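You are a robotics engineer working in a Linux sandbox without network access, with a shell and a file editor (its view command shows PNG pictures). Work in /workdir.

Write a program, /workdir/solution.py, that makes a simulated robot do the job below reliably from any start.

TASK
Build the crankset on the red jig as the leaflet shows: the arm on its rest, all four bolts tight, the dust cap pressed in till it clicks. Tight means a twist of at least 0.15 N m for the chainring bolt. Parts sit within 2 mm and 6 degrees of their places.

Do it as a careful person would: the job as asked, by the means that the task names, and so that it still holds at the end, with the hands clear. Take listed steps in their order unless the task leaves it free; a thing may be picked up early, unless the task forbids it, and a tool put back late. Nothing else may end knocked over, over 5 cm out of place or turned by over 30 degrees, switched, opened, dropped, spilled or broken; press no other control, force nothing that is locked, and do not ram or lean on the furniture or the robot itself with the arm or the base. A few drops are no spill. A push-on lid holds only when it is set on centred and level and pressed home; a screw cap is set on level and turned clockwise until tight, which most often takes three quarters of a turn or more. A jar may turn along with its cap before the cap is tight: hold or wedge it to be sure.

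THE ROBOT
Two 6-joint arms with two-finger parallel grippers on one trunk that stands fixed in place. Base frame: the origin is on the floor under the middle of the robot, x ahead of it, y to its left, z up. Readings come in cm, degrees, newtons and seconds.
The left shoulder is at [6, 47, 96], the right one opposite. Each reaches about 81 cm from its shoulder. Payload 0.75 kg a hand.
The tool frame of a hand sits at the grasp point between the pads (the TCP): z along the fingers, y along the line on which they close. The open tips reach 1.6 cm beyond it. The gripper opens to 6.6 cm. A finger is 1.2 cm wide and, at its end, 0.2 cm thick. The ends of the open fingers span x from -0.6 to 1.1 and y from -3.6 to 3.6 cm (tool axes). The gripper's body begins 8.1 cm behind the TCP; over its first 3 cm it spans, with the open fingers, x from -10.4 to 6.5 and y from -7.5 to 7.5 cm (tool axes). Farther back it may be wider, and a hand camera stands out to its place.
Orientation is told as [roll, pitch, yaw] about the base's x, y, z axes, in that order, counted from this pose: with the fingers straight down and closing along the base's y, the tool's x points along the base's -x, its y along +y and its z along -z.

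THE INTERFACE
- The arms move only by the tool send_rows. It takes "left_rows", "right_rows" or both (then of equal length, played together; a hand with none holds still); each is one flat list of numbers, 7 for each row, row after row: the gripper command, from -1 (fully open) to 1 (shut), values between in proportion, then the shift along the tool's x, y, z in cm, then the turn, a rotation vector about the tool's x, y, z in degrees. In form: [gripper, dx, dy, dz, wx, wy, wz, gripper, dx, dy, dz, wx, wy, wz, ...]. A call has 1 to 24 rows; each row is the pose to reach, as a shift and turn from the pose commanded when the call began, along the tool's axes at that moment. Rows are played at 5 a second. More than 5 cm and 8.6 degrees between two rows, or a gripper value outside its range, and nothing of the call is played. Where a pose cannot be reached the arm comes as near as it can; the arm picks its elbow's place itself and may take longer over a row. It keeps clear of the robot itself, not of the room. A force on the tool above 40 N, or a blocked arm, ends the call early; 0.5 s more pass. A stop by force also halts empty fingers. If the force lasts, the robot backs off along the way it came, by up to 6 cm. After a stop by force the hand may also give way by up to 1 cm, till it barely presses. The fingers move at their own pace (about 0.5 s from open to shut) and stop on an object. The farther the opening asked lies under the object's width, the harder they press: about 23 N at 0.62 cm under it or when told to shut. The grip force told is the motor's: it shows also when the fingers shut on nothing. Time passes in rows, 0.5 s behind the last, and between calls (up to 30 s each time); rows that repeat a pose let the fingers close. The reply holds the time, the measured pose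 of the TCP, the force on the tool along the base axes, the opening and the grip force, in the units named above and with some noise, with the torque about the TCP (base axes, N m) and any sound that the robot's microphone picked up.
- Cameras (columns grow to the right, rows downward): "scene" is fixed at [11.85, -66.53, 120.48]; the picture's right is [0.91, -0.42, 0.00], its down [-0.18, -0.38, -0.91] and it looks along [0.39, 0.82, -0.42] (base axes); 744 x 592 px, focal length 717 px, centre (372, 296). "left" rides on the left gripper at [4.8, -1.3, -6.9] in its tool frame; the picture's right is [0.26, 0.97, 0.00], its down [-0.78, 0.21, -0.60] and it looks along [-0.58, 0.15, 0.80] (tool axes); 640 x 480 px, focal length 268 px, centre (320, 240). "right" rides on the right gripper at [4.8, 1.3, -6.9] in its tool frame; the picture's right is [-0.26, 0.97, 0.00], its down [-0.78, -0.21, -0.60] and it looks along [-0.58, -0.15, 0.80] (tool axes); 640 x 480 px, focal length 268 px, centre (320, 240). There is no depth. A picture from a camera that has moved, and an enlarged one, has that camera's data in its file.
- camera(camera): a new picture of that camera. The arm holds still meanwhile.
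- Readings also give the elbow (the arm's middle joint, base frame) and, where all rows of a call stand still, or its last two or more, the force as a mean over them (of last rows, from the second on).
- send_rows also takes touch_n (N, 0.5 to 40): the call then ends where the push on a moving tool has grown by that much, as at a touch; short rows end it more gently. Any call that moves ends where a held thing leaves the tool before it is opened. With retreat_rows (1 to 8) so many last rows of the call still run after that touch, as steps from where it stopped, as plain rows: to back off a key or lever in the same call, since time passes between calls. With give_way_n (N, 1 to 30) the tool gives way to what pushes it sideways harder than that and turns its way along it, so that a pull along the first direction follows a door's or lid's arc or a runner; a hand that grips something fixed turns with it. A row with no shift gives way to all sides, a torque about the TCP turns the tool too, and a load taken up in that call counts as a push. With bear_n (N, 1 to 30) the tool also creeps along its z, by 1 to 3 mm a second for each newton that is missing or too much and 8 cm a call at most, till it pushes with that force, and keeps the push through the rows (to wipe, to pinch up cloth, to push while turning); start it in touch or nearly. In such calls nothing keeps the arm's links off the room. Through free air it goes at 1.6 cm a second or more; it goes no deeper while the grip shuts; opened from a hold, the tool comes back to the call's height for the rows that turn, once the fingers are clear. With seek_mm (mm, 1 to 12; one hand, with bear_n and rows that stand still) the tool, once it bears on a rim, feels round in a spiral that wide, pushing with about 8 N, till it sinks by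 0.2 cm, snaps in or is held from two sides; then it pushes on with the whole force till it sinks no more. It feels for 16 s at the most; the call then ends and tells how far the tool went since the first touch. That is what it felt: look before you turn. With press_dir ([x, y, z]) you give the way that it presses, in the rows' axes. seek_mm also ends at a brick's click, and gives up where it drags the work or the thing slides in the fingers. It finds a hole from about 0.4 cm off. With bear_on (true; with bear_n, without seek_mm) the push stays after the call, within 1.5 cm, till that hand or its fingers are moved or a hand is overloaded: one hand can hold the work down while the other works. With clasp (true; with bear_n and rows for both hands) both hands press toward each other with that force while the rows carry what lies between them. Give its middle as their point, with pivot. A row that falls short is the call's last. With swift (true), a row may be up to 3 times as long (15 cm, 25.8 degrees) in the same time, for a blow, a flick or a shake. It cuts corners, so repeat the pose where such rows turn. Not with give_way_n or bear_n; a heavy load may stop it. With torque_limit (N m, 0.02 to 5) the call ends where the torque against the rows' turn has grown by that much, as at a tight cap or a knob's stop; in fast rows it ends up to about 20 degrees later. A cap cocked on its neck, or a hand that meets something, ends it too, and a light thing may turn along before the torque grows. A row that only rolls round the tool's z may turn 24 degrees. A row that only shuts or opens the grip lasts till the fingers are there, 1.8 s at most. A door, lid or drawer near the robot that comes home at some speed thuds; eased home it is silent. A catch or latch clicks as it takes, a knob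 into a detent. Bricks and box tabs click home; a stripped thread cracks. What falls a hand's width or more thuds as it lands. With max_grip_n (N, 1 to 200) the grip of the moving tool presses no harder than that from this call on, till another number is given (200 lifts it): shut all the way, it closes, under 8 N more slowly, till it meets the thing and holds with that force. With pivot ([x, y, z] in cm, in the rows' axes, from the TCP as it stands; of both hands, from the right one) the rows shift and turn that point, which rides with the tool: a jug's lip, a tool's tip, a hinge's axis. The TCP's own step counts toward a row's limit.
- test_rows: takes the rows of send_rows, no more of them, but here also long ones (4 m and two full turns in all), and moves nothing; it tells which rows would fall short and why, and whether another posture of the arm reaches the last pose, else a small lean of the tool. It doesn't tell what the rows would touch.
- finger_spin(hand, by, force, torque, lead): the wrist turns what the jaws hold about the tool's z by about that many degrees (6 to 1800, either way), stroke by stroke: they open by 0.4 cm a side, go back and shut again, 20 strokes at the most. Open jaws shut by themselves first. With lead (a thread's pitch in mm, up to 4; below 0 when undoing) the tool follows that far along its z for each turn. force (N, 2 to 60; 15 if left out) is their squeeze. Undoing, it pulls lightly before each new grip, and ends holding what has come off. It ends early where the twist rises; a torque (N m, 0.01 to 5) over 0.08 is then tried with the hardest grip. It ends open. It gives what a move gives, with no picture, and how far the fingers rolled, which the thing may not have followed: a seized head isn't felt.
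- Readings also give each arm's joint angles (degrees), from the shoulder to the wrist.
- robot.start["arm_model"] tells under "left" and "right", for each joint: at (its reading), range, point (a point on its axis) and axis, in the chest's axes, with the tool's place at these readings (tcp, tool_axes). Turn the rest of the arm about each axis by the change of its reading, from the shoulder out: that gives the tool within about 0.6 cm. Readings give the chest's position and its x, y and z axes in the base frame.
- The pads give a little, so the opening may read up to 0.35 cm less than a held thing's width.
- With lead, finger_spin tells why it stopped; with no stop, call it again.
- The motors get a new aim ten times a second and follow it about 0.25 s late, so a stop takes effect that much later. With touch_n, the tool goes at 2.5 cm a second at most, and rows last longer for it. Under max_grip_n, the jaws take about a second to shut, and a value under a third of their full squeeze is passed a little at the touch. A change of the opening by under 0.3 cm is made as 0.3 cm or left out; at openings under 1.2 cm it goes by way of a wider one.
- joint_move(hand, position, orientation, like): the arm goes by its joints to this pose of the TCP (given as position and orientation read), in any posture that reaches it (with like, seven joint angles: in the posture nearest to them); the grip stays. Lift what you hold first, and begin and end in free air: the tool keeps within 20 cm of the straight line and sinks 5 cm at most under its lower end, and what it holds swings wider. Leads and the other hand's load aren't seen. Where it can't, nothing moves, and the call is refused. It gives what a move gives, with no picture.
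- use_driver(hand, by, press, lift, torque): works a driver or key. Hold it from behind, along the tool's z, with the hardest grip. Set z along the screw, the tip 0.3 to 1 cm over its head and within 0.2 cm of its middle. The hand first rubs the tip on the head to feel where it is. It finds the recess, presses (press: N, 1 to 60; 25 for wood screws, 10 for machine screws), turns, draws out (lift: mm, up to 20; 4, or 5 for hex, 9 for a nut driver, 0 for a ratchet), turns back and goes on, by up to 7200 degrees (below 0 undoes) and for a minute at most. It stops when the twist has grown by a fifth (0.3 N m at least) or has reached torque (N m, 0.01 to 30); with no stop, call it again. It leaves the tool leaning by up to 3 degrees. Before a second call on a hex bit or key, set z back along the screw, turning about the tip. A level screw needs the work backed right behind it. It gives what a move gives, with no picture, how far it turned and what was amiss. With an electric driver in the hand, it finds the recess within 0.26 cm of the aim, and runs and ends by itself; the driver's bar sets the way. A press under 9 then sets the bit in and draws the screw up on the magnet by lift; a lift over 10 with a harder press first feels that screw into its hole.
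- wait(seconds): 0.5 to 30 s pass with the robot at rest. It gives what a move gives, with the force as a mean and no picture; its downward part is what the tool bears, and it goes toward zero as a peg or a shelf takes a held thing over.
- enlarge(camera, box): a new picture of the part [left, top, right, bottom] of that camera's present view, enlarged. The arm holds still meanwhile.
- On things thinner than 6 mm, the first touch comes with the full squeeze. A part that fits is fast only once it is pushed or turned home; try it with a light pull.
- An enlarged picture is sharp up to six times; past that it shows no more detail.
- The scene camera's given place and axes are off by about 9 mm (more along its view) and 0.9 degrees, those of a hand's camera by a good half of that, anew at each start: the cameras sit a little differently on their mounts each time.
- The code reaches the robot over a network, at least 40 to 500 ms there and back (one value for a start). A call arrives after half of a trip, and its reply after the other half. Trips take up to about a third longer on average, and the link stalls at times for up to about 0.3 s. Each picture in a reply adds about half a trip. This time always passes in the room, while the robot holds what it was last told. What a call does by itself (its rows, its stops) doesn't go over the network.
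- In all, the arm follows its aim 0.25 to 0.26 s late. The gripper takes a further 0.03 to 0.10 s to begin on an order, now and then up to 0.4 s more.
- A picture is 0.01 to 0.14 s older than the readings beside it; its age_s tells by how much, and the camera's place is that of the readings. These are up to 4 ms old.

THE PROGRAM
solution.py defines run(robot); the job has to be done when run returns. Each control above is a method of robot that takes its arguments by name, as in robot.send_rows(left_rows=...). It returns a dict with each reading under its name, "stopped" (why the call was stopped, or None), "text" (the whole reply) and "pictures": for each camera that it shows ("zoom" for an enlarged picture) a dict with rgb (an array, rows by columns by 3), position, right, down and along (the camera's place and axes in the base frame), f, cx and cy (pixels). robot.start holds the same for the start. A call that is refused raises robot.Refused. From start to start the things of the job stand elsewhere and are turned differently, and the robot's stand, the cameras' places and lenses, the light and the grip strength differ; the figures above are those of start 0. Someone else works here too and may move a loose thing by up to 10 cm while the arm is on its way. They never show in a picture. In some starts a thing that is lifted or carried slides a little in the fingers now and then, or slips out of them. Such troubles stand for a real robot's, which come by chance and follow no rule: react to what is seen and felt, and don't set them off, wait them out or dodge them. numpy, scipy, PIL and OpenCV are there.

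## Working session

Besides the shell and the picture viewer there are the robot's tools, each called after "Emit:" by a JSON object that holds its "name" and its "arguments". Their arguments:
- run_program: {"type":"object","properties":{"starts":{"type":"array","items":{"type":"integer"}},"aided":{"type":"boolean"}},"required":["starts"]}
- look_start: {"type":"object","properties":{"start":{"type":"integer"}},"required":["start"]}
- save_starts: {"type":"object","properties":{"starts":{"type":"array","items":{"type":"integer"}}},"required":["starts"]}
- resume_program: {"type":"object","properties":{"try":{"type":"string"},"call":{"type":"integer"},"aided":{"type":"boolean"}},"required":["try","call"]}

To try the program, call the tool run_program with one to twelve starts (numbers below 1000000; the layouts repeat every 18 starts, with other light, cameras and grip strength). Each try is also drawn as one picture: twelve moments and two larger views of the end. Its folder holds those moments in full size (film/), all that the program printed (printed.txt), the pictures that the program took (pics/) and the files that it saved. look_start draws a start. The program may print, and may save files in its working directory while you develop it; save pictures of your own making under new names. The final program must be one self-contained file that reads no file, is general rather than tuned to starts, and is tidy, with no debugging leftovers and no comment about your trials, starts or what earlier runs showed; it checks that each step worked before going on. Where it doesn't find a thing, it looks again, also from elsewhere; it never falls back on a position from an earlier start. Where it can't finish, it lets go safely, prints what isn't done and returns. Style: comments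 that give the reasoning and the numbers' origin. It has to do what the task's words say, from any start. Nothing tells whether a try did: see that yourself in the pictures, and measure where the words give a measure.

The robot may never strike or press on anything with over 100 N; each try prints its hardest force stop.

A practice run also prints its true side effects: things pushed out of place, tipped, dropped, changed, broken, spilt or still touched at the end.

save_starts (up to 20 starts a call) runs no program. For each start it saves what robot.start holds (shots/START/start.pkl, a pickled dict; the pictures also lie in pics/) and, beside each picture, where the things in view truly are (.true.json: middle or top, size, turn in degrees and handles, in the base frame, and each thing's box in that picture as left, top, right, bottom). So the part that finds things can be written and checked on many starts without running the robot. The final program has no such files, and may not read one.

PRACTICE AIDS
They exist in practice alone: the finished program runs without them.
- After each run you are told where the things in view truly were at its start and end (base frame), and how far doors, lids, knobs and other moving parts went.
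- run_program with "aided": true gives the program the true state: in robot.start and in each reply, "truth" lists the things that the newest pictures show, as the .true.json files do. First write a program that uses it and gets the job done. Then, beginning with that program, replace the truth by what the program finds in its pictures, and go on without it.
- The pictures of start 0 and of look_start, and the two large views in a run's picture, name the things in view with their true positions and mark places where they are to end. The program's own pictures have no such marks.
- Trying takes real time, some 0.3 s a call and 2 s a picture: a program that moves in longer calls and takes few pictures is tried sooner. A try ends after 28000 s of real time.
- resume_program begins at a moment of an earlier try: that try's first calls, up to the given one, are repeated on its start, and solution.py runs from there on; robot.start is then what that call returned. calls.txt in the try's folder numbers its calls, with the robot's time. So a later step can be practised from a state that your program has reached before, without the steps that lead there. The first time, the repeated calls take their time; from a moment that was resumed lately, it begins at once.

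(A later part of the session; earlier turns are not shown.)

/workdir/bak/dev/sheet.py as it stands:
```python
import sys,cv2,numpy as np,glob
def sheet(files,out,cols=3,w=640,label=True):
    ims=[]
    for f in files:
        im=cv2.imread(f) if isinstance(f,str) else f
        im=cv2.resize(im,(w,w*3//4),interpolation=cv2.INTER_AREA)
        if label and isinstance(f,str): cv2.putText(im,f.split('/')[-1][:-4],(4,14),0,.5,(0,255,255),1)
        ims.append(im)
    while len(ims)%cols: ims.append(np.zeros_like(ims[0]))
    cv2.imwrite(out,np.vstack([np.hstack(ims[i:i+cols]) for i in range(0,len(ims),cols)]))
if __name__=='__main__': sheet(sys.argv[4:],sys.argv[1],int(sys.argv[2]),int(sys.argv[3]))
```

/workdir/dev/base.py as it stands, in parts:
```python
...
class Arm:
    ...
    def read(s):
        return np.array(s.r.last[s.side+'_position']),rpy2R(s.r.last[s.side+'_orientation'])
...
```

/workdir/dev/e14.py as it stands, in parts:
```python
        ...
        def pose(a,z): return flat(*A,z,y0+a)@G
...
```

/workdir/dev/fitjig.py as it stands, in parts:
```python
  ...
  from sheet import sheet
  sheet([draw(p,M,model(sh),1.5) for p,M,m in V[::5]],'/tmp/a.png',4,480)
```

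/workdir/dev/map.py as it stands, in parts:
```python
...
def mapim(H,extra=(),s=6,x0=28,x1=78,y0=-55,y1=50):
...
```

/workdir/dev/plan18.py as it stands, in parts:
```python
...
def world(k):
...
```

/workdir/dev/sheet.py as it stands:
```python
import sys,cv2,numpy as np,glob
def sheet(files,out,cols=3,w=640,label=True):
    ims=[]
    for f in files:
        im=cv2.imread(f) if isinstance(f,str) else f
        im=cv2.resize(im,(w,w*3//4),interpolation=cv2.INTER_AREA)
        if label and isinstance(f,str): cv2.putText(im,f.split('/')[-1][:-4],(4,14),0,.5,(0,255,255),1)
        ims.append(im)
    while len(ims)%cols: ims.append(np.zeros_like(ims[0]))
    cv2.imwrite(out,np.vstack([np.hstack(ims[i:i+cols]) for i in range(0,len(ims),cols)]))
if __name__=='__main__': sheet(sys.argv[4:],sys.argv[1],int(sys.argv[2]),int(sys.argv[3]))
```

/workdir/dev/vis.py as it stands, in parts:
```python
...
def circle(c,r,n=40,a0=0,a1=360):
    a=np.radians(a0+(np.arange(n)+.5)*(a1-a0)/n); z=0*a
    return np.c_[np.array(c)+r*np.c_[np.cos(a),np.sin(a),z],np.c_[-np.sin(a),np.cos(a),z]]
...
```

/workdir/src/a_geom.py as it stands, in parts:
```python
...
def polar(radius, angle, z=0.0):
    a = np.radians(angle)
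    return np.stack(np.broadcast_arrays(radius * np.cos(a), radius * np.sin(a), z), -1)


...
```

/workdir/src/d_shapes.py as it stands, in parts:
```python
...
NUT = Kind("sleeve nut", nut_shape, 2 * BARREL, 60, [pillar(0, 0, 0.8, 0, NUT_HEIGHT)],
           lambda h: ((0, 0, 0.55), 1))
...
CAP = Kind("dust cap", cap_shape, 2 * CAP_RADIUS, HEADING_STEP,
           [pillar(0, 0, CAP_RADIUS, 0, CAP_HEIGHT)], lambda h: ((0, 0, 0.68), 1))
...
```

```bash
cd /workdir; cat src/j_job.py src/z_run.py; cat dev/main.py dev/log.py dev/e16.py dev/mk.sh
```

```text
# ---------------------------------------------------------------------------------------------
# The job, in the leaflet's order.
# ---------------------------------------------------------------------------------------------

TRIES = 7
TIGHT = 0.15  # N m, as the task asks
THREAD_PITCH = 0.125
BOLT_SEAT = CRANK_SEAT + SPIDER_THICKNESS - SHANK_LENGTH
THREAD_START = 0.3  # a bolt drops this far into its nut before the thread takes it
CAP_SEAT = CRANK_SEAT + HUB_TOP - PLUG_LENGTH

# Where loose parts may lie, and from where to look for them, in the crank board's frame.
LOOSE_ZONE = np.array([(-11, -2, 0, 36, 17.5, 0, 0, 0)])
STATIONS = ([("right", x, y) for x, y in ((-10, -10), (10, -10), (-26, -9), (13, 4), (-22, 7))]
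            + [("left", x, y) for x, y in ((-26, -10), (-38, -6), (-24, 7))])


class Job(Handler):
    def __init__(self, robot):
        super().__init__(robot)
        self.jig = self.board = None
        self.doubts = []

    def steps(self):
        def four(text, step):
            return [(f"{text} {i + 1}", step, i) for i in range(4)]

        return ([("finding the jig and the crank board", self.get_bearings),
                 ("finding the sleeve nuts and the dust cap", self.survey)]
                + four("sleeve nut", self.fit_nut)
                + [("finding the chainrings", self.find_rings),
                   ("small chainring", self.fit_plate, SMALL_RING, POST_TOP)]
                + four("spacer", self.fit_spacer)
                + [("large chainring", self.fit_plate, LARGE_RING, LARGE_RING_SEAT),
                   ("crank", self.fit_plate, CRANK, CRANK_SEAT)]
                + [step for pair in zip(four("bolt", self.fit_bolt), four("tightening bolt", self.tighten))
                   for step in pair]
                + [("dust cap", self.fit_cap), ("pressing the dust cap in", self.press_cap)])

    def of_kind(self, kind):
        return [part for part in self.parts if part.kind.upright is kind]

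    def hole(self, i, level):
        """The i-th post, farthest first, at a height over the table; x points outward."""
        angle = sorted(HOLE_ANGLES, key=lambda a: -norm(apply(self.jig, polar(5.2, a)) - self.left.base))[i]
        return self.jig @ turn(2, angle) @ shift(5.2, 0, level)

    def get_bearings(self):
        for arm in self.arms:
            arm.anchor()
        if self.jig is None:
            self.jig = self.learn_arm(self.left, redness, jig_shape, PLATE, PLATE_TOP, JIG_BLOCKS,
                                      JIG_SIGHTS)
        self.board = self.learn_arm(self.right, woodness, board_shape, BOARD, BOARD_TOP,
                                    BOARD_BLOCKS, BOARD_SIGHTS)
        self.parts = [Part(kind, self.board @ place) for kind, places in
                      ((SPACER, SPACER_PEGS), (BOLT, BOLT_CUPS), (CRANK, [CRANK_STAND]))
                      for place in places]

    def survey(self):
        def missing():
            return [kind for kind, count in ((NUT, 4), (CAP, 1)) if len(self.of_kind(kind)) < count]

        zone = placed(self.board, LOOSE_ZONE)[0]
        views = [(station, swing) for swing in (0, 45, -45) for station in STATIONS]
        for i, ((side, x, y), swing) in enumerate(views):
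            if i >= 3 and not missing():  # the first three also show where the table is bare
                self.parts.sort(key=lambda part: norm(part.pose[:3, 3] - self.left.base))
                return
            try:
                view = self.look_from(getattr(self, side), apply(self.board, (x, y, 0)), 17, swing)
            except Unreachable:
                continue
            show("over", view)  # DEV
            self.map_table(view)
            for part in self.small_parts(view, missing(), zone) if missing() else ():
                if part.kind.upright in missing():
                    self.parts.append(part)
                if not missing():
                    break
        if missing():
            raise Unreachable(f"a {missing()[0].name} is nowhere to be seen")

    def find_rings(self):
        """Their board lies beyond the jig's left end, the small ring first."""
        small = Part(SMALL_RING, self.jig @ shift(-20, -3, RING_STAND))
        self.search(small, 11)
        large = Part(LARGE_RING, shift(*polar(-RING_SPACING, yaw_of(self.jig))) @ small.pose)
        self.search(large, 9)
        x, y, _ = small.pose[:3, 3] - large.pose[:3, 3]
        middle = (small.pose[:2, 3] + large.pose[:2, 3]) / 2
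        self.furnish(flat(*middle, TABLE, np.degrees(np.arctan2(y, x))), RING_BOARD_BLOCKS)
        self.parts += [small, large]

    def fit_part(self, part, goal, entry, landmark, place, aside=(0, 0, 0)):
        """Fetch a part, put it in its place, and look that it is there."""
        arm = self.left
        if part.lost:
            self.search(part)
        for _ in range(3):
            if part.kind is not part.kind.upright:
                self.stand_up(part)
        if part.kind is not part.kind.upright:
            raise Mishap(f"the {part.kind.name} still lies on its side")
        self.bring_in_reach(part, goal)
        goal = self.pick(arm, part, goal)
        tapper = self.insert(arm, goal, entry, landmark, place, aside)
        if entry > 0.35:
            depth = tapper.play([tapper.level(d, 1) for d in np.linspace(0.5, entry + 0.1, 3)])[2]
            dbg("  seat", depth, entry)  # DEV
        arm.relax()
        self.let_go(arm)
        part.pose = goal
        found = self.sight(arm, part, 0.4)
        if found.share < 0.3:  # its neighbours hide some of it
            part.lost = True
            raise Mishap(f"the {part.kind.name} has not stayed in its place")
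        if found.share > GOOD_SHARE and norm(found.pose[:3, 3] - goal[:3, 3]) > 0.3 + 0.3 * (part.kind is CAP):
            part.pose = found.pose
            raise Mishap(f"the {part.kind.name} is not seated")

    def fit_nut(self, i):
        post = flat(*self.hole(i, POST_TOP)[:3, 3], yaw_of(self.jig))
        self.fit_part(self.of_kind(NUT)[i], post @ flat(0, 0, -FLANGE, 30), FLANGE, post_shape, post)

    def fit_spacer(self, i):
        self.fit_part(self.of_kind(SPACER)[i], self.hole(i, SPACER_SEAT), NUT_TOP - SPACER_SEAT,
                      lambda eye: barrel_shape(eye, SPACER_SEAT - NUT_SEAT), self.hole(i, NUT_SEAT))

    def fit_plate(self, kind, level):
        """A ring or the crank goes over all four nuts; the crank would hide them from the camera."""
        self.fit_part(self.of_kind(kind)[0], raised(self.jig, level), NUT_TOP - level,
                      stack_shape(level), self.jig, (-2.2 * (kind is CRANK), 0, 0))

    def fit_bolt(self, i):
        self.fit_part(self.of_kind(BOLT)[i], self.hole(i, NUT_TOP - THREAD_START), THREAD_START,
                      lobe_shape, self.hole(i, NUT_SEAT))

    def fit_cap(self):
        self.left.heard_click = False
        self.fit_part(self.of_kind(CAP)[0], raised(self.jig, CAP_SEAT + 0.3), 0.3, hub_shape,
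                      raised(self.jig, CRANK_SEAT))

    def longest_stroke(self, part, poses):
        """The lean, and the headings from which and to which the fingers can turn a bolt."""
        cost, best = self.grasp_costs(self.left, part, poses, gap=1.0).max(0), (np.inf,)
        for span in range(30, 190, HEADING_STEP):
            worst = np.max([np.roll(cost, -k, 0) for k in range(span // HEADING_STEP + 1)], 0)
            i, j = np.unravel_index(np.argmin(worst), worst.shape)
            best = min(best, (worst[i, j] + 500 / span, LEANS[j], HEADINGS[i] + span, HEADINGS[i]))
        if not np.isfinite(best[0]):
            raise Unreachable("the fingers have no room to turn a bolt")
        return best[1:]

    def tighten(self, i):
        """Run a bolt down with the fingers till they slip on it, then prove the twist."""
        arm, part, seat = self.left, self.of_kind(BOLT)[i], self.hole(i, BOLT_SEAT)
        part.pose = raised(seat, part.pose[2, 3] - seat[2, 3])
        lean, first, last = self.longest_stroke(part, np.array([part.pose, seat]))
        span, opening = first - last, BOLT.width + 1.0
        dbg("  strokes", lean, span)  # DEV

        def hand(heading, height):
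            # The fingers' ends go to the head's very foot, since they creep up as they turn.
            return raised(seat, height) @ grasp_at((SHANK_LENGTH - 0.05) * UP, heading, lean)

        def head():
            """The bolt's pose, seen from above."""
            arm.travel(self.room(), raised(hand(first - span / 2, part.pose[2, 3] - seat[2, 3]), 3.2),
                       opening=opening)
            view = arm.zoom(ball(apply(part.pose, 1.3 * UP), 1.7))
            found = max((find(view, head_shape, raised(seat, z), (0.08, 0.08, 0.15, 0.1, 0.1, 0.01))
                         for z in (0, 0.4, 0.8)), key=lambda f: f.share)
            show("head", view, (head_shape, found.pose))  # DEV
            dbg("  head", found.share, to_steps(inv(seat) @ found.pose))  # DEV
            return found.pose

        def strokes(heights, **options):
            rows, forth = [], np.linspace(first, last, span // 24 + 2)
            for height in heights:
                rows += ([(h, height, 0.0) for h in (first, *forth[1:], last)]
                         + [(h, height, opening) for h in (last, *forth[-2::-1], first)])
            aims, _ = arm.commands([hand(h, height) for h, height, _ in rows])
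            arm.send(aims, [row[2] for row in rows], swift=True, **options)

        found = head()
        height = np.clip(found[2, 3] - seat[2, 3], 0, part.pose[2, 3] - seat[2, 3])
        seat = flat(*found[:2, 3], seat[2, 3], yaw_of(seat))
        arm.go(raised(hand(first, height), 2.5), hand(first, height), pace=2.5)
        # The bolt follows nearly all of a stroke; two more turns are to spare.
        step = THREAD_PITCH * span / 360
        strokes(np.arange(height, -2 * THREAD_PITCH, -step).clip(0))
        part.pose, proved = seat, False
        try:
            strokes([0] * (2 + 120 // span), torque_limit=TIGHT)
        except Mishap as stop:
            dbg("  stop", stop, arm.reply["left_ft_torque"], arm.reply["left_grip_force"])  # DEV
            proved = "torque" in str(stop)
        arm.grip(opening)
        arm.go(raised(arm.tool, 3), free=False)
        arm.anchor()
        found = head()
        if found[2, 3] - seat[2, 3] > 0.25:
            part.pose = found
            raise Mishap("a bolt has not gone all the way down")
        if not proved:
            self.doubts.append(f"bolt {i + 1} is down, but its twist could not be proved")

    def press_cap(self):
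        """Shut fingers press on the cap's middle, harder each time, till it clicks."""
        arm, part = self.left, self.of_kind(CAP)[0]
        grasp, _ = self.plan(arm, part, part.pose)
        arm.travel(self.room(), raised(part.pose @ grasp, 3.5), opening=CAP.width + GAP)
        found = self.sight(arm, part, 0.5)
        target = raised(found.pose @ grasp, CAP_HEIGHT - 0.68 + 0.1)
        arm.go(raised(target, 1.5), opening=0.0)
        for force in (8, 14, 20, 26):
            if arm.heard_click:
                break
            arm.go(raised(target, 0.6), target, pace=1.0, free=False)
            arm.settle(target, (0.15, 0.2))
            arm.bear_down(force)
            dbg("  pressed", force, arm.miss(target, TIP), arm.reply["text"][-150:] if arm.heard_click else "")  # DEV
        arm.go(raised(target, 3.0), free=False)
        arm.grip(CAP.width + GAP)
        self.sight(arm, part, 0.5)  # DEV
        if not arm.heard_click:
            raise Mishap("the dust cap has not clicked")

    def recover(self):
        """After a mishap: get the hands clear, and put down whatever they still hold."""
        for arm in self.arms:
            part = arm.load
            if part and not self.holds(arm, part.kind):
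                x, y, _ = place_of(arm.tool @ arm.held)
                part.pose, part.lost, arm.load = flat(x, y, part.pose[2, 3]), True, None
            if not arm.load:
                arm.grip(min(6.6, max(arm.opening, arm.width + 0.8, 2.0)))
            if arm.tool[2, 3] < TABLE + 20:
                arm.go(raised(arm.tool, 3.0), pace=1.5, free=False)
            arm.anchor()
            if arm.load and part.kind.small:
                spots, cost = self.spots(part, [arm])
                goals = spots[:, None] @ np.array([turn(2, a) for a in range(0, 360, 30)])
                cost = cost[:, None] + arm.strain(goals @ inv(arm.held))
                self.set_down(arm, goals[np.unravel_index(np.argmin(cost), cost.shape)])
            elif arm.load:
                self.set_down(arm, part.pose)

    def persist(self, step, *arguments):
        for attempt in range(TRIES):
            try:
                if attempt:
                    self.recover()
                return step(*arguments)
            except Mishap as mishap:
                if isinstance(mishap, Unreachable) or attempt == TRIES - 1:
                    raise
                print(f"Trying again: {mishap}.")
                dbg("MISHAP", mishap)  # DEV

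    def withdraw(self):
        """Empty hands, away from the work."""
        for action in (self.recover, lambda: self.park(self.left), lambda: self.park(self.right)):
            try:
                self.persist(action)
            except Mishap as mishap:
                print(f"While withdrawing: {mishap}.")


def run(robot):
    job = Job(robot)
    steps = job.steps()
    try:
        while steps:
            job.persist(*steps[0][1:])
            steps.pop(0)
    except Mishap as mishap:
        print(f"Giving up: {mishap}.")
    job.withdraw()
    undone = job.doubts + [step[0] for step in steps]
    print("Not done: " + "; ".join(undone) + "." if undone else "The crankset is built.")
import traceback
KINDS=[f for k in(NUT,SPACER,BOLT,CAP,SMALL_RING,LARGE_RING,CRANK) for f in k.forms]
class Pk(pickle.Pickler):
    def persistent_id(s,o):
        if isinstance(o,Kind): return ('k',KINDS.index(o))
        if isinstance(o,Log): return ('r',0)
        if isinstance(o,dict) and 'left_position' in o: return ('y',0)
        for c in (Job,Arm,Part):
            if o is c: return ('c',c.__name__)
class Un(pickle.Unpickler):
    def persistent_load(s,p): return KINDS[p[1]] if p[0]=='k' else ROBOT if p[0]=='r' else ROBOT.start if p[0]=='y' else globals()[p[1]]
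def run(robot):
    robot=Log(robot); first=0
    try:
        job=Job(robot)
        if RESUME: job,first=Un(open(RESUME,'rb')).load()
        steps=job.steps(); i=first
        try:
            for i in ORDER(job,steps,first):
                Pk(open('ck%02d_%d.pkl'%(i,robot.n),'wb')).dump((job,i)); dbg('==',i,steps[i][0]); job.persist(*steps[i][1:]); robot.save()
            print('DONE',job.doubts)
        except Mishap as e: print('GIVE UP at',steps[i][0],e); dbg('GIVE UP',e)
        job.withdraw(); dbg('END')
    except Exception: print(traceback.format_exc()[-900:])
    finally: robot.save()
def ORDER(job,steps,first): return range(first,len(steps))
RESUME=None
import pickle, time
np.set_printoptions(precision=2,suppress=True,linewidth=170)
def light(r):
    r=dict(r); r['pictures']={c:{**p,'rgb':cv2.imencode('.jpg',np.ascontiguousarray(p['rgb']),[cv2.IMWRITE_JPEG_QUALITY,97,cv2.IMWRITE_JPEG_SAMPLING_FACTOR,0x111111])[1]} for c,p in r.get('pictures',{}).items()}; return r
class Log:
    def __init__(s,robot):
        s.r=robot; s.f=open('log.pk','wb'); pickle.dump(('start',{},light(robot.start)),s.f); s.start=robot.start; s.Refused=robot.Refused; s.last=robot.start; s.notes=[]; s.truth=robot.start.get('truth'); s.n=0
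        global ROBOT; ROBOT=s
    def __getattr__(s,n):
        f=getattr(s.r,n)
        def g(**k):
            r=f(**k); pickle.dump((n,k,light(r)),s.f); s.f.flush(); s.n+=1
            if 'left_position' in r: s.last=r
            if r.get('truth'): s.truth=r['truth']
            return r
        return g
    def things(s,name): return [t for t in s.truth or () if t['name']==name]
    def nearest(s,name,p): return min(s.things(name),key=lambda t:norm(np.array(t['centre'])-p),default=None)
    def save(s):
        pickle.dump(s.notes,open('notes.pkl','wb'))
_D=open('dbg.txt','w')
def dbg(*a): print('[%d %.0f]'%(ROBOT.n,ROBOT.last['time']),*[round(float(x),3) if isinstance(x,(float,np.floating)) else x for x in a],file=_D,flush=True)
def canvas(v,gamma=.7):
    return (255*(np.ascontiguousarray(v.rgb[...,::-1])/255.)**gamma).astype('u1')
def show(name,v,*items):
    im=canvas(v)
    for (shape,pose),col in zip(items,((0,255,255),(255,255,0),(255,0,255),(0,255,0),(0,0,255))*3):
        e=v.edges_of(shape,pose)
        for a in v.pixels(apply(pose,e[:,:3])): cv2.circle(im,(int(a[0]*16),int(a[1]*16)),18,col,-1,cv2.LINE_AA,4)
    cv2.imwrite('v%04d_%s.jpg'%(ROBOT.n,name),im)
    ROBOT.notes.append(('show',name,ROBOT.n,v.arm.side,v.arm.offsets,v.arm.mount,v.arm.gains,[p for s,p in items],v.arm.base))
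import traceback
def T(name,p): 
    t=ROBOT.nearest(name,np.array(p)); return t and (np.array(t['centre']),t['yaw'],t['tilt'])
def extra(r): return [l for l in r['text'].split('\n') if l and not l.startswith(('left','right','chest','time'))]
def run(robot):
    robot=Log(robot)
    try:
        H=Job(robot); R,L=H.right,H.left; nuts=robot.things('sleeve nut'); H.get_bearings()
        d=lambda t:norm(np.array(t['centre'])-L.base); nuts.sort(key=d)
        nut=Part(NUT,flat(*nuts[0]['centre'][:2],74+1.7*(nuts[0]['centre'][2]>75.6))); H.parts.append(nut); H.parts.sort(key=lambda p:norm(p.pose[:3,3]-L.base))
        K=H.board@flat(13.5,5.5,1.7,90); keyp=apply(K,(0,0,6))
        for dist,sw,ln,pt in((9,-50,25,9),(9,40,15,9),(8,0,10,11)):
            R.travel(H.room(),R.viewpoint(H.room(),apply(K,(0,0,pt)),dist,sw,ln)); v=R.look(); show('key',v); show('key',R.zoom(ball(apply(K,(0,0,7.5)),5)))
        show('hole',R.zoom(ball(apply(K,(0,0,4.3)),1.5)))
        dbg('key truth',robot.nearest('t-handle hex key',keyp),K[:3,3])
        h=2; post=flat(*H.hole(h,POST_TOP)[:3,3],yaw_of(H.jig))
        goal=H.pick(L,nut,post@flat(0,0,-FLANGE,30)); H.insert(L,goal,FLANGE,post_shape,post); L.relax(); H.let_go(L); nut.pose=goal
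        part=H.of_kind(BOLT)[0]; goal=H.pick(L,part,H.hole(h,NUT_TOP-.3)); H.insert(L,goal,.3,barrel_shape,H.hole(h,NUT_SEAT)); L.relax(); H.let_go(L); part.pose=goal
        f=H.sight(L,part,.4); head=apply(f.pose,(0,0,1.9)); dbg('bolt',T('chainring bolt',head),head)
        H.park(L); H.park(R)
        R.bend=-1; R.anchor(reach_to(np.array([48,-50,104.]),-4,85)); dbg('switched',R.q,R.reply['right_joint angles'])
        GR=grasp_at(np.array([-2.3,0,10.45]),0,82); GL=shift(0,0,10.9)@tool_axes(0,0)@shift(0,0,-.7)
        R.go(raised(K@GR,8),raised(K@GR,3.5),opening=3.4); dbg('hover',R.miss(raised(K@GR,3.5),TIP),R.learned); show('keyhover',R.look())
        for i in range(2):
            R.go(raised(K@GR,2),raised(K@GR,1),K@GR,pace=1.5); dbg('at',R.miss(K@GR,TIP),to_steps(inv(K@GR)@R.tool),R.q)
        show('keyat',R.look()); R.grip(0); dbg('grip',R.width,R.reply['right_grip_force']); show('keyheld',R.look()); dbg(T('t-handle hex key',keyp))
        home=R.tool; R.go(raised(home,2),raised(home,6),pace=1.2,free=False); show('keyup',R.look()); dbg('up',R.miss(raised(home,6),TIP),T('t-handle hex key',keyp))
        best=min(((R.strain(P@GR)+L.strain(P@GL),i,P) for i,P in enumerate(flat(x,y,79,a) for x in np.arange(-8,1,2)+H.board[0,3]-3 for y in range(0,16,2) for a in range(20,100,10))),key=lambda x:x[:2]); P=best[2]; dbg('meet',best[0],P[:3,3],yaw_of(P))
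        R.go(raised(home,9),raised(P@GR,6),P@GR); P=R.tool@inv(GR); dbg('R at',to_steps(inv(best[2])@P),R.q)
        L.go(raised(P@GL,9),raised(P@GL,4),opening=3.6); show('Lhover',L.look()); show('Rsee',R.look()); dbg(T('t-handle hex key',P[:3,3]),apply(P,(0,0,5.9)))
        L.go(raised(P@GL,2),P@GL,pace=1.5); dbg('L settle',L.settle(P@GL,(.15,.15))); show('Lat',L.look()); show('Rsee',R.look())
        L.grip(0); dbg('L grip',L.width); R.grip(3.6); R.go(R.tool@shift(0,0,-2),R.tool@shift(0,0,-7),pace=1.5,free=False); show('Lheld',L.look()); show('Rsee',R.look())
        dbg('held',T('t-handle hex key',P[:3,3]),apply(L.tool@inv(GL),(0,0,5.9)),L.width)
        R.go(R.tool@shift(0,0,-6)@turn(1,15)); show('Rsee',R.look())
        def hand(z): return flat(*head[:2],head[2]+z,L.bearing(head))@GL
        L.go(raised(L.tool,6),hand(3),hand(.7)); L.settle(hand(.7),(.1,.1)); show('Lover',L.look())
        r=robot.camera(camera='scene'); k,b=T('t-handle hex key',head),T('chainring bolt',head); dbg('over',k,b,k[0]-b[0])
        for n in range(4):
            t0=L.reply['time']; r=robot.use_driver(hand='left',by=2600,press=10,lift=5,torque=.3); L.take(r); robot.camera(camera='scene')
            dbg('driver',r['time']-t0,extra(r),T('t-handle hex key',head),T('chainring bolt',head),L.miss(hand(0),inv(GL)[:3,3]),tilt_of(L.tool@inv(GL)))
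            cv2.imwrite('t%d.jpg'%n,np.zeros((2,2),'u1'))
            if 'twist' in r['text'] and 'no stop' not in r['text'] and n: break
            L.aim=forward(L.shoulder,L.slack(L.q)); L.go(raised(L.tool,1.5),free=False); L.anchor(); L.go(hand(1.5),hand(.6)); L.settle(hand(.6),(.1,.1))
        L.aim=forward(L.shoulder,L.slack(L.q)); L.go(raised(L.tool,2),free=False); L.anchor(); show('Lheld',L.look())
        P=best[2]; L.go(raised(L.tool,4),raised(P@GL,6),P@GL); P=L.tool@inv(GL)
        R.go(P@GR@shift(0,0,-8),P@GR@shift(0,0,-3)); show('Rsee',R.look()); R.go(P@GR,pace=1.5); dbg('R back',R.miss(P@GR,TIP)); R.grip(0); dbg(R.width)
        L.grip(3.6); L.go(raised(L.tool,2),raised(L.tool,6),pace=2,free=False); show('keyheld',R.look()); H.park(L)
        R.go(raised(R.tool,6),raised(home,9),raised(home,5.2)); show('keyup',R.look()); dbg('ret',T('t-handle hex key',keyp),R.miss(raised(home,5.2),inv(GR)[:3,3]))
        for n in range(4):
            R.go(raised(home,4.8),raised(home,3.8),pace=.4,free=False); m=R.miss(raised(home,3.8),inv(GR)[:3,3]); dbg('tap',m,R.reply['right_contact_force'])
        show('keyheld',R.look()); dbg(T('t-handle hex key',keyp)); R.grip(3.6); R.go(R.tool@shift(0,0,-4),free=False); show('end',R.look()); dbg(T('t-handle hex key',keyp))
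    except Mishap as e: dbg('MISHAP',e)
    except Exception: print(traceback.format_exc()[-900:])
    finally: robot.save()
#!/bin/bash
cd /workdir; cat src/[a-y]_*.py dev/log.py "$@" > solution.py; python3 -m py_compile solution.py
```

```bash
cd /workdir; cat dev/off.py | cut -c1-260; cat dev/map.py | cut -c1-300; cat dev/plan18.py | cut -c1-260
```

```text
"""offline harness: loads the modules of src/ and logged pictures"""
import pickle,glob,sys,time,os
for _f in sorted(glob.glob('/workdir/src/[a-y]_*.py')): exec(compile(open(_f).read(),_f,'exec'))
np.set_printoptions(precision=2,suppress=True,linewidth=170)
sys.path.insert(0,'/workdir/dev')
from sheet import sheet
OArm=Model
def loadrun(d):
    arms={s:OArm(s) for s in('left','right')}; V=[]
    for i,(n,k,r) in enumerate(pickle.load(open(d+'/log.pkl','rb'))):
        if 'left_position' in r:
            for s in arms: arms[s].width=r[s+'_width']
        for c,p in r['pictures'].items():
            c2=k.get('camera',c)
            if c2=='scene': continue
            v=View(arms[c2],p); v.zoom=c=='zoom'; v.truth=r.get('truth'); v.call=i; V.append(v)
    return arms,V
def canvas(v,k=1,gamma=1.):
    im=np.ascontiguousarray(v.rgb[...,::-1])
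    if gamma!=1: im=(255*(im/255.)**gamma).astype('u1')
    return cv2.resize(im,None,fx=k,fy=k,interpolation=cv2.INTER_CUBIC) if k!=1 else im.copy()
def dots(im,u,k=1,col=(0,255,255),r=12):
    for a in u:
        if np.abs(a).max()<3000: cv2.circle(im,(int(((a[0]+.5)*k-.5)*16),int(((a[1]+.5)*k-.5)*16)),r,col,-1,cv2.LINE_AA,4)
    return im
def draw(v,shape,pose,k=1,im=None,col=(0,255,255),gamma=1.,txt=None):
    if im is None: im=canvas(v,k,gamma)
    e=v.edges_of(shape,pose); dots(im,v.pixels(apply(pose,e[:,:3])),k,col,16)
    if txt: cv2.putText(im,txt,(5,25),0,.8,(255,255,0),2)
    return im
def top(v,pose,x0,x1,y0,y1,z,s,grid=1):
    X,Y=np.meshgrid(np.arange(x0,x1,1/s),np.arange(y1,y0,-1/s))
    im=sample(canvas(v,1,.7),v.pixels(apply(pose,np.stack([X,Y,0*X+z],-1))),cv2.BORDER_CONSTANT)
    if grid:
        for x in np.arange(np.ceil(x0),x1,grid):
            for y in np.arange(np.ceil(y0),y1,grid): cv2.circle(im,(int(round((x-x0)*s)),int(round((y1-y)*s))),2 if x==0 or y==0 else 1,(255,255,0),-1)
    return im
def fitdims(items,make,dims,keys,rounds=(5,4,3,2,2,2,2),verbose=True):
    """items: [views, pose, spread]; joint GN over poses and dims (make(dims)->shape with fixed point count apart from hiding)"""
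    for reach in rounds:
        H=np.eye(len(keys))/.3**2; G=np.zeros(len(keys)); K=[]
        for it in items:
            views,pose,spread=it[:3]
            if len(it)<4: it.append(pose)
            rows=[]
            for v in views:
                eye=apply(inv(pose),v.camera[:3,3]); E=make(dims,eye,False); vis=make(dims,eye,True)
                ok=np.isin(E.view([('',float)]*6)[:,0],vis.view([('',float)]*6)[:,0])&v.shows(apply(pose,E[:,:3]))
                m=inv(v.camera)@pose; u,n=v.trace(m,E); q,o=v.nearest_edges(u,n,reach); ok&=o
                f=lambda m,E:((v.project(apply(m,E[ok,:3]))-q[ok])*n[ok]).sum(1)
                r=f(m,E); w=1/np.sqrt(max(.5,reach/4)**2+r**2)*min(1,(60/max(1,len(r)))**.5)
                Jp=[(f(m@from_steps(np.eye(6)[i]*1e-3),E)-r)/1e-3 for i in range(6)]; Js=[]
                for k in keys:
                    E2=make({**dims,k:dims[k]+1e-4},eye,False); Js.append((f(m,E2)-r)/1e-4 if len(E2)==len(E) else 0*r)
                rows.append(np.c_[np.array(Jp).T,np.array(Js).T,r]*w[:,None])
            rows.append(np.c_[np.diag(1/np.array(spread)),np.zeros((6,len(keys))),to_steps(inv(it[3])@pose)/spread])
            B=np.vstack(rows); k=np.linalg.lstsq(B[:,:6],B[:,6:],rcond=None)[0]; Z=B[:,6:]-B[:,:6]@k
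            H+=Z[:,:-1].T@Z[:,:-1]; G+=Z[:,:-1].T@Z[:,-1]; K.append(k)
        d=-np.linalg.solve(H,G)
        for k,x in zip(keys,d): dims[k]+=x
        for it,k in zip(items,K): it[1]=it[1]@from_steps(-k@np.r_[d,1])
    if verbose: print({k:'%.3f(%.3f)'%(dims[k],s) for k,s in zip(keys,np.sqrt(np.diag(inv(H))))})
    return dims
def survey(k):
    arms,V=loadrun(f'/workdir/runs/004_start{k}'); C=pickle.load(open('/workdir/dev/cal4.pkl','rb')); P={}
    for s,a in arms.items(): o,a.mount,a.gains,P[s]=C[k,s]; a.set_offsets(o)
    return arms,V,P['left'],P['right']
def truth(v,name): return [t for t in v.truth if t['name']==name]
COL=dict(k=(0,0,0),r=(0,0,255),g=(0,160,0),b=(255,0,0),m=(255,0,255),c=(200,200,0),y=(0,180,220))
def plot(series,xl,yl,w=260,h=240,step=None,title='',line=False):
    im=np.full((h,w,3),255,'u1'); f=lambda x,y:(int((x-xl[0])/(xl[1]-xl[0])*w),int((yl[1]-y)/(yl[1]-yl[0])*h))
    step=step or (yl[1]-yl[0])/8
    for y in np.arange(np.ceil(yl[0]/step)*step,yl[1],step):
        cv2.line(im,f(xl[0],y),f(xl[1],y),(120,)*3 if abs(y)<1e-9 else (220,)*3); cv2.putText(im,'%g'%round(y,3),f(xl[0],y),0,.33,(0,0,0))
    cv2.line(im,f(0,yl[0]),f(0,yl[1]),(120,)*3); cv2.rectangle(im,(0,0),(w-1,h-1),(0,0,0)); cv2.putText(im,title,(40,12),0,.4,(0,0,0))
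    for X,Y,c in series:
        P=[f(x,np.clip(y,*yl)) for x,y in zip(X,Y)]
        for p in P: cv2.circle(im,p,2,COL[c],-1)
        if line: cv2.polylines(im,[np.array(P)],False,COL[c])
    return im
def loadlog(d):
    f=open(d+'/log.pk','rb'); out=[]
    while True:
        try: out.append(pickle.load(f))
        except Exception: return out
class Run:
    """pictures of a run by call number, with the arms' calibration as noted by show()"""
    def __init__(s,d):
        d=d if d.startswith('/') else '/workdir/runs/'+d
        s.log=loadlog(d); s.notes=pickle.load(open(d+'/notes.pkl','rb')); s.shows=[n for n in s.notes if n[0]=='show']; s.arms={k:Model(k) for k in('left','right')}
        for n in s.shows: a=s.arms[n[3]]; a.set_offsets(n[4]); a.mount,a.gains=n[5],n[6]; a.base=n[8] if len(n)>8 else a.base
        s.pics=[i for i,(n,k,r) in enumerate(s.log) if r['pictures']]
    def view(s,i,side=None):
        n,k,r=s.log[i]; side=side or k['camera']; p=dict(r['pictures'].get(side) or r['pictures']['zoom']); p['rgb']=cv2.imdecode(p['rgb'],1)
        a=s.arms[side]; a.width=next(x[2][side+'_width'] for x in s.log[i::-1] if side+'_width' in x[2])
        v=View(a,p); v.truth=r.get('truth'); v.call=i; return v
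def dbg(*a): pass
def show(*a): pass
import json
def layout(k):
    T=json.load(open(f'/workdir/shots/{k}/pics/000_scene.true.json'))['things']
    b=np.array([t['centre'] for t in T if t['name']=='chainring bolt']); s=np.array([t['centre'] for t in T if t['name']=='chainring spacer']); c=[t for t in T if t['name']=='crank'][0]
    d=s[np.argmin(s[:,1])]-s[np.argmax(s[:,1])]; yaw=np.degrees(np.arctan2(d[1],d[0]))
    B=flat(*b.mean(0)[:2],74,yaw)@shift(12.1,5.7); return T,B
JIGS={0:(58.2,27),1:(52.8,21.5),2:(57.7,27.8),3:(53.6,22.5),4:(53,12),5:(47.1,27.6),6:(49.6,6),7:(47.3,15.5),8:(63,11.4),9:(49.6,11.7),10:(53.3,6.5),11:(48.6,16.8),12:(48.2,5),13:(49.4,17.2),14:(58.8,20.8),15:(59.2,21.8),16:(49.1,13.2),17:(57.5,21.3)}
def overview(k):
    R=Run(f'020_start{k}'); T,_=layout(k); O=[n for n in R.shows if n[1]=='over']
    return R,T,O[0][7][0],O[-1][7][0]
S20=(20,21,22,24,26,27,28,29,30,33,34,35)
__name__='x'; exec(open('/workdir/dev/plan18.py').read())
def mapim(H,extra=(),s=6,x0=28,x1=78,y0=-55,y1=50):
    im=np.full(((x1-x0)*s,(y1-y0)*s,3),255,'u1'); f=lambda p:np.c_[(y1-p[:,1])*s,(x1-p[:,0])*s].astype(np.int32)
    for p in f(TABLE_GRID[H.bare>0]): cv2.circle(im,tuple(p.tolist()),3,(190,240,190),-1)
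    for b in H.room()[1:]: cv2.polylines(im,[cv2.convexHull(f(corners_of(b)))],True,(0,0,0))
    for b,c in extra: cv2.polylines(im,[cv2.convexHull(f(corners_of(b)))],True,c)
    for a in H.arms:
        for r in (60,70): cv2.polylines(im,[f(a.base+polar(r,np.arange(-90,90,2)))],False,(255,120,0))
    return im
"""dry run of the planner on all layouts"""
exec(open('/workdir/dev/off.py').read())
class Fake:
    Refused=Exception; notes=[]
def world(k):
    T,B=layout(k); r=Fake(); r.start=pickle.load(open(f'/workdir/shots/{k}/start.pkl','rb')); H=Job(r)
    JY={}
    H.board=B; H.jig=J=flat(*JIGS[k],74,JY.get(k,yaw_of(B)))
    for kk in (k+18,):
        if kk in S20: _,_,H.jig,H.board=overview(kk); J,B=H.jig,H.board
    H.furnish(J,JIG_BLOCKS); H.furnish(B,BOARD_BLOCKS)
    H.parts=[Part(kind,B@place) for kind,places in((SPACER,SPACER_PEGS),(BOLT,BOLT_CUPS),(CRANK,[CRANK_STAND])) for place in places]
    seen=[]
    for kk in (k,k+18):
        for f in glob.glob(f'/workdir/shots/{kk}/pics/*.true.json'):
            for t in json.load(open(f))['things']:
                if any(t['name']==s['name'] and norm(np.array(t['centre'])-s['centre'])<1 for s in seen): continue
                seen.append(t)
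    for t in seen:
        x,y,z=t['centre']; lv=74+1.7*(z>75.6)
        if t['name']=='sleeve nut': H.parts.append(Part(NUT.forms[t['tilt']>45],flat(x,y,lv,t['yaw'])))
        if t['name']=='dust cap': H.parts.append(Part(CAP,flat(x,y,lv)))
        if 'chainring'==t['name'][6:]: H.parts.append(Part(SMALL_RING if t['name'][0]=='s' else LARGE_RING,flat(x,y,76.9,t['yaw'])))
    s,l=H.of_kind(SMALL_RING)[0],H.of_kind(LARGE_RING)[0]; d=s.pose[:3,3]-l.pose[:3,3]
    H.furnish(flat(*(s.pose+l.pose)[:2,3]/2,74,np.degrees(np.arctan2(d[1],d[0]))),RING_BOARD_BLOCKS)
    g=apply(inv(B),TABLE_GRID.reshape(-1,3)); ok=(g[:,1]>-15)&(g[:,1]<15)&(g[:,0]<28)&(g[:,0]>-50)
    for b in H.slabs[1:]: ok&=~within(b,TABLE_GRID)
    H.bare=ok.reshape(H.bare.shape).astype('u1'); H.parts.sort(key=lambda p:norm(p.pose[:3,3]-H.left.base))
    return H
def dry(k):
    H=world(k); out=[]
    def best(arm,part,goal):
        t=transfers(part.kind,*(H.grasp_costs(arm,part,p) for p in(part.pose,goal))); i=np.unravel_index(np.argmin(t),t.shape); return '%s%.0f/%d'%(arm.side[0],t[i],LEANS[i[2]])
    def move(arm,part,goal): out.append(best(arm,part,goal)+'>'); part.pose=goal
    H.move=move
    def fit_part(part,goal,*a):
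        for _ in range(3):
            if part.kind is not part.kind.upright: out.append('U'); H.stand_up(part)
        H.bring_in_reach(part,goal); out.append(best(H.left,part,goal)+' '); part.pose=H.plan(H.left,part,goal)[1]
    H.fit_part=fit_part
    def tighten(i):
        p=H.of_kind(BOLT)[i]; s=H.hole(i,BOLT_SEAT); l,a,b=H.longest_stroke(p,np.array([raised(s,.74),s])); out.append('[%d/%d] '%(a-b,l)); p.pose=s
    for n,f,*a in H.steps()[2:-1]:
        if 'finding' in n: continue
        if n[-1] not in '234' and 'tight' not in n: out.append('\n     '*(n[:4] in('bolt',))+n[:2].upper()+':')
        try: (tighten if 'tight' in n else f)(*a)
        except (Mishap,IndexError) as e: out.append('XXX ')
    print('%2d'%k,''.join(out),flush=True)
if __name__=='__main__':
    for k in map(int,sys.argv[1:]): t=time.time(); dry(k)
```

```bash
cd /workdir; cat > /tmp/m.py <<'E'
exec(open('/workdir/dev/map.py').read())
ims=[]
for k in range(18):
    H=world(k); im=mapim(H,s=4,x0=24,x1=78,y0=-50,y1=62)
    f=lambda p:np.c_[(62-p[:,1])*4,(78-p[:,0])*4].astype(np.int32)
    cv2.polylines(im,[f(H.left.base+polar(52,np.arange(-90,90,2)))],False,(0,0,255))
    for p in H.parts:
        if p.kind.upright in (NUT,CAP): cv2.circle(im,tuple(f(p.pose[None,:3,3])[0].tolist()),5,(0,140,255) if p.kind is CAP else (255,0,255),-1)
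    cv2.putText(im,str(k),(5,200),0,.8,(0,0,255),2); ims.append(im)
cv2.imwrite('/tmp/a.png',np.vstack([np.hstack(ims[i:i+3]) for i in range(0,18,3)]))
E
rm -f /tmp/a.png; python3 /tmp/m.py
```

```text
(no output)
```

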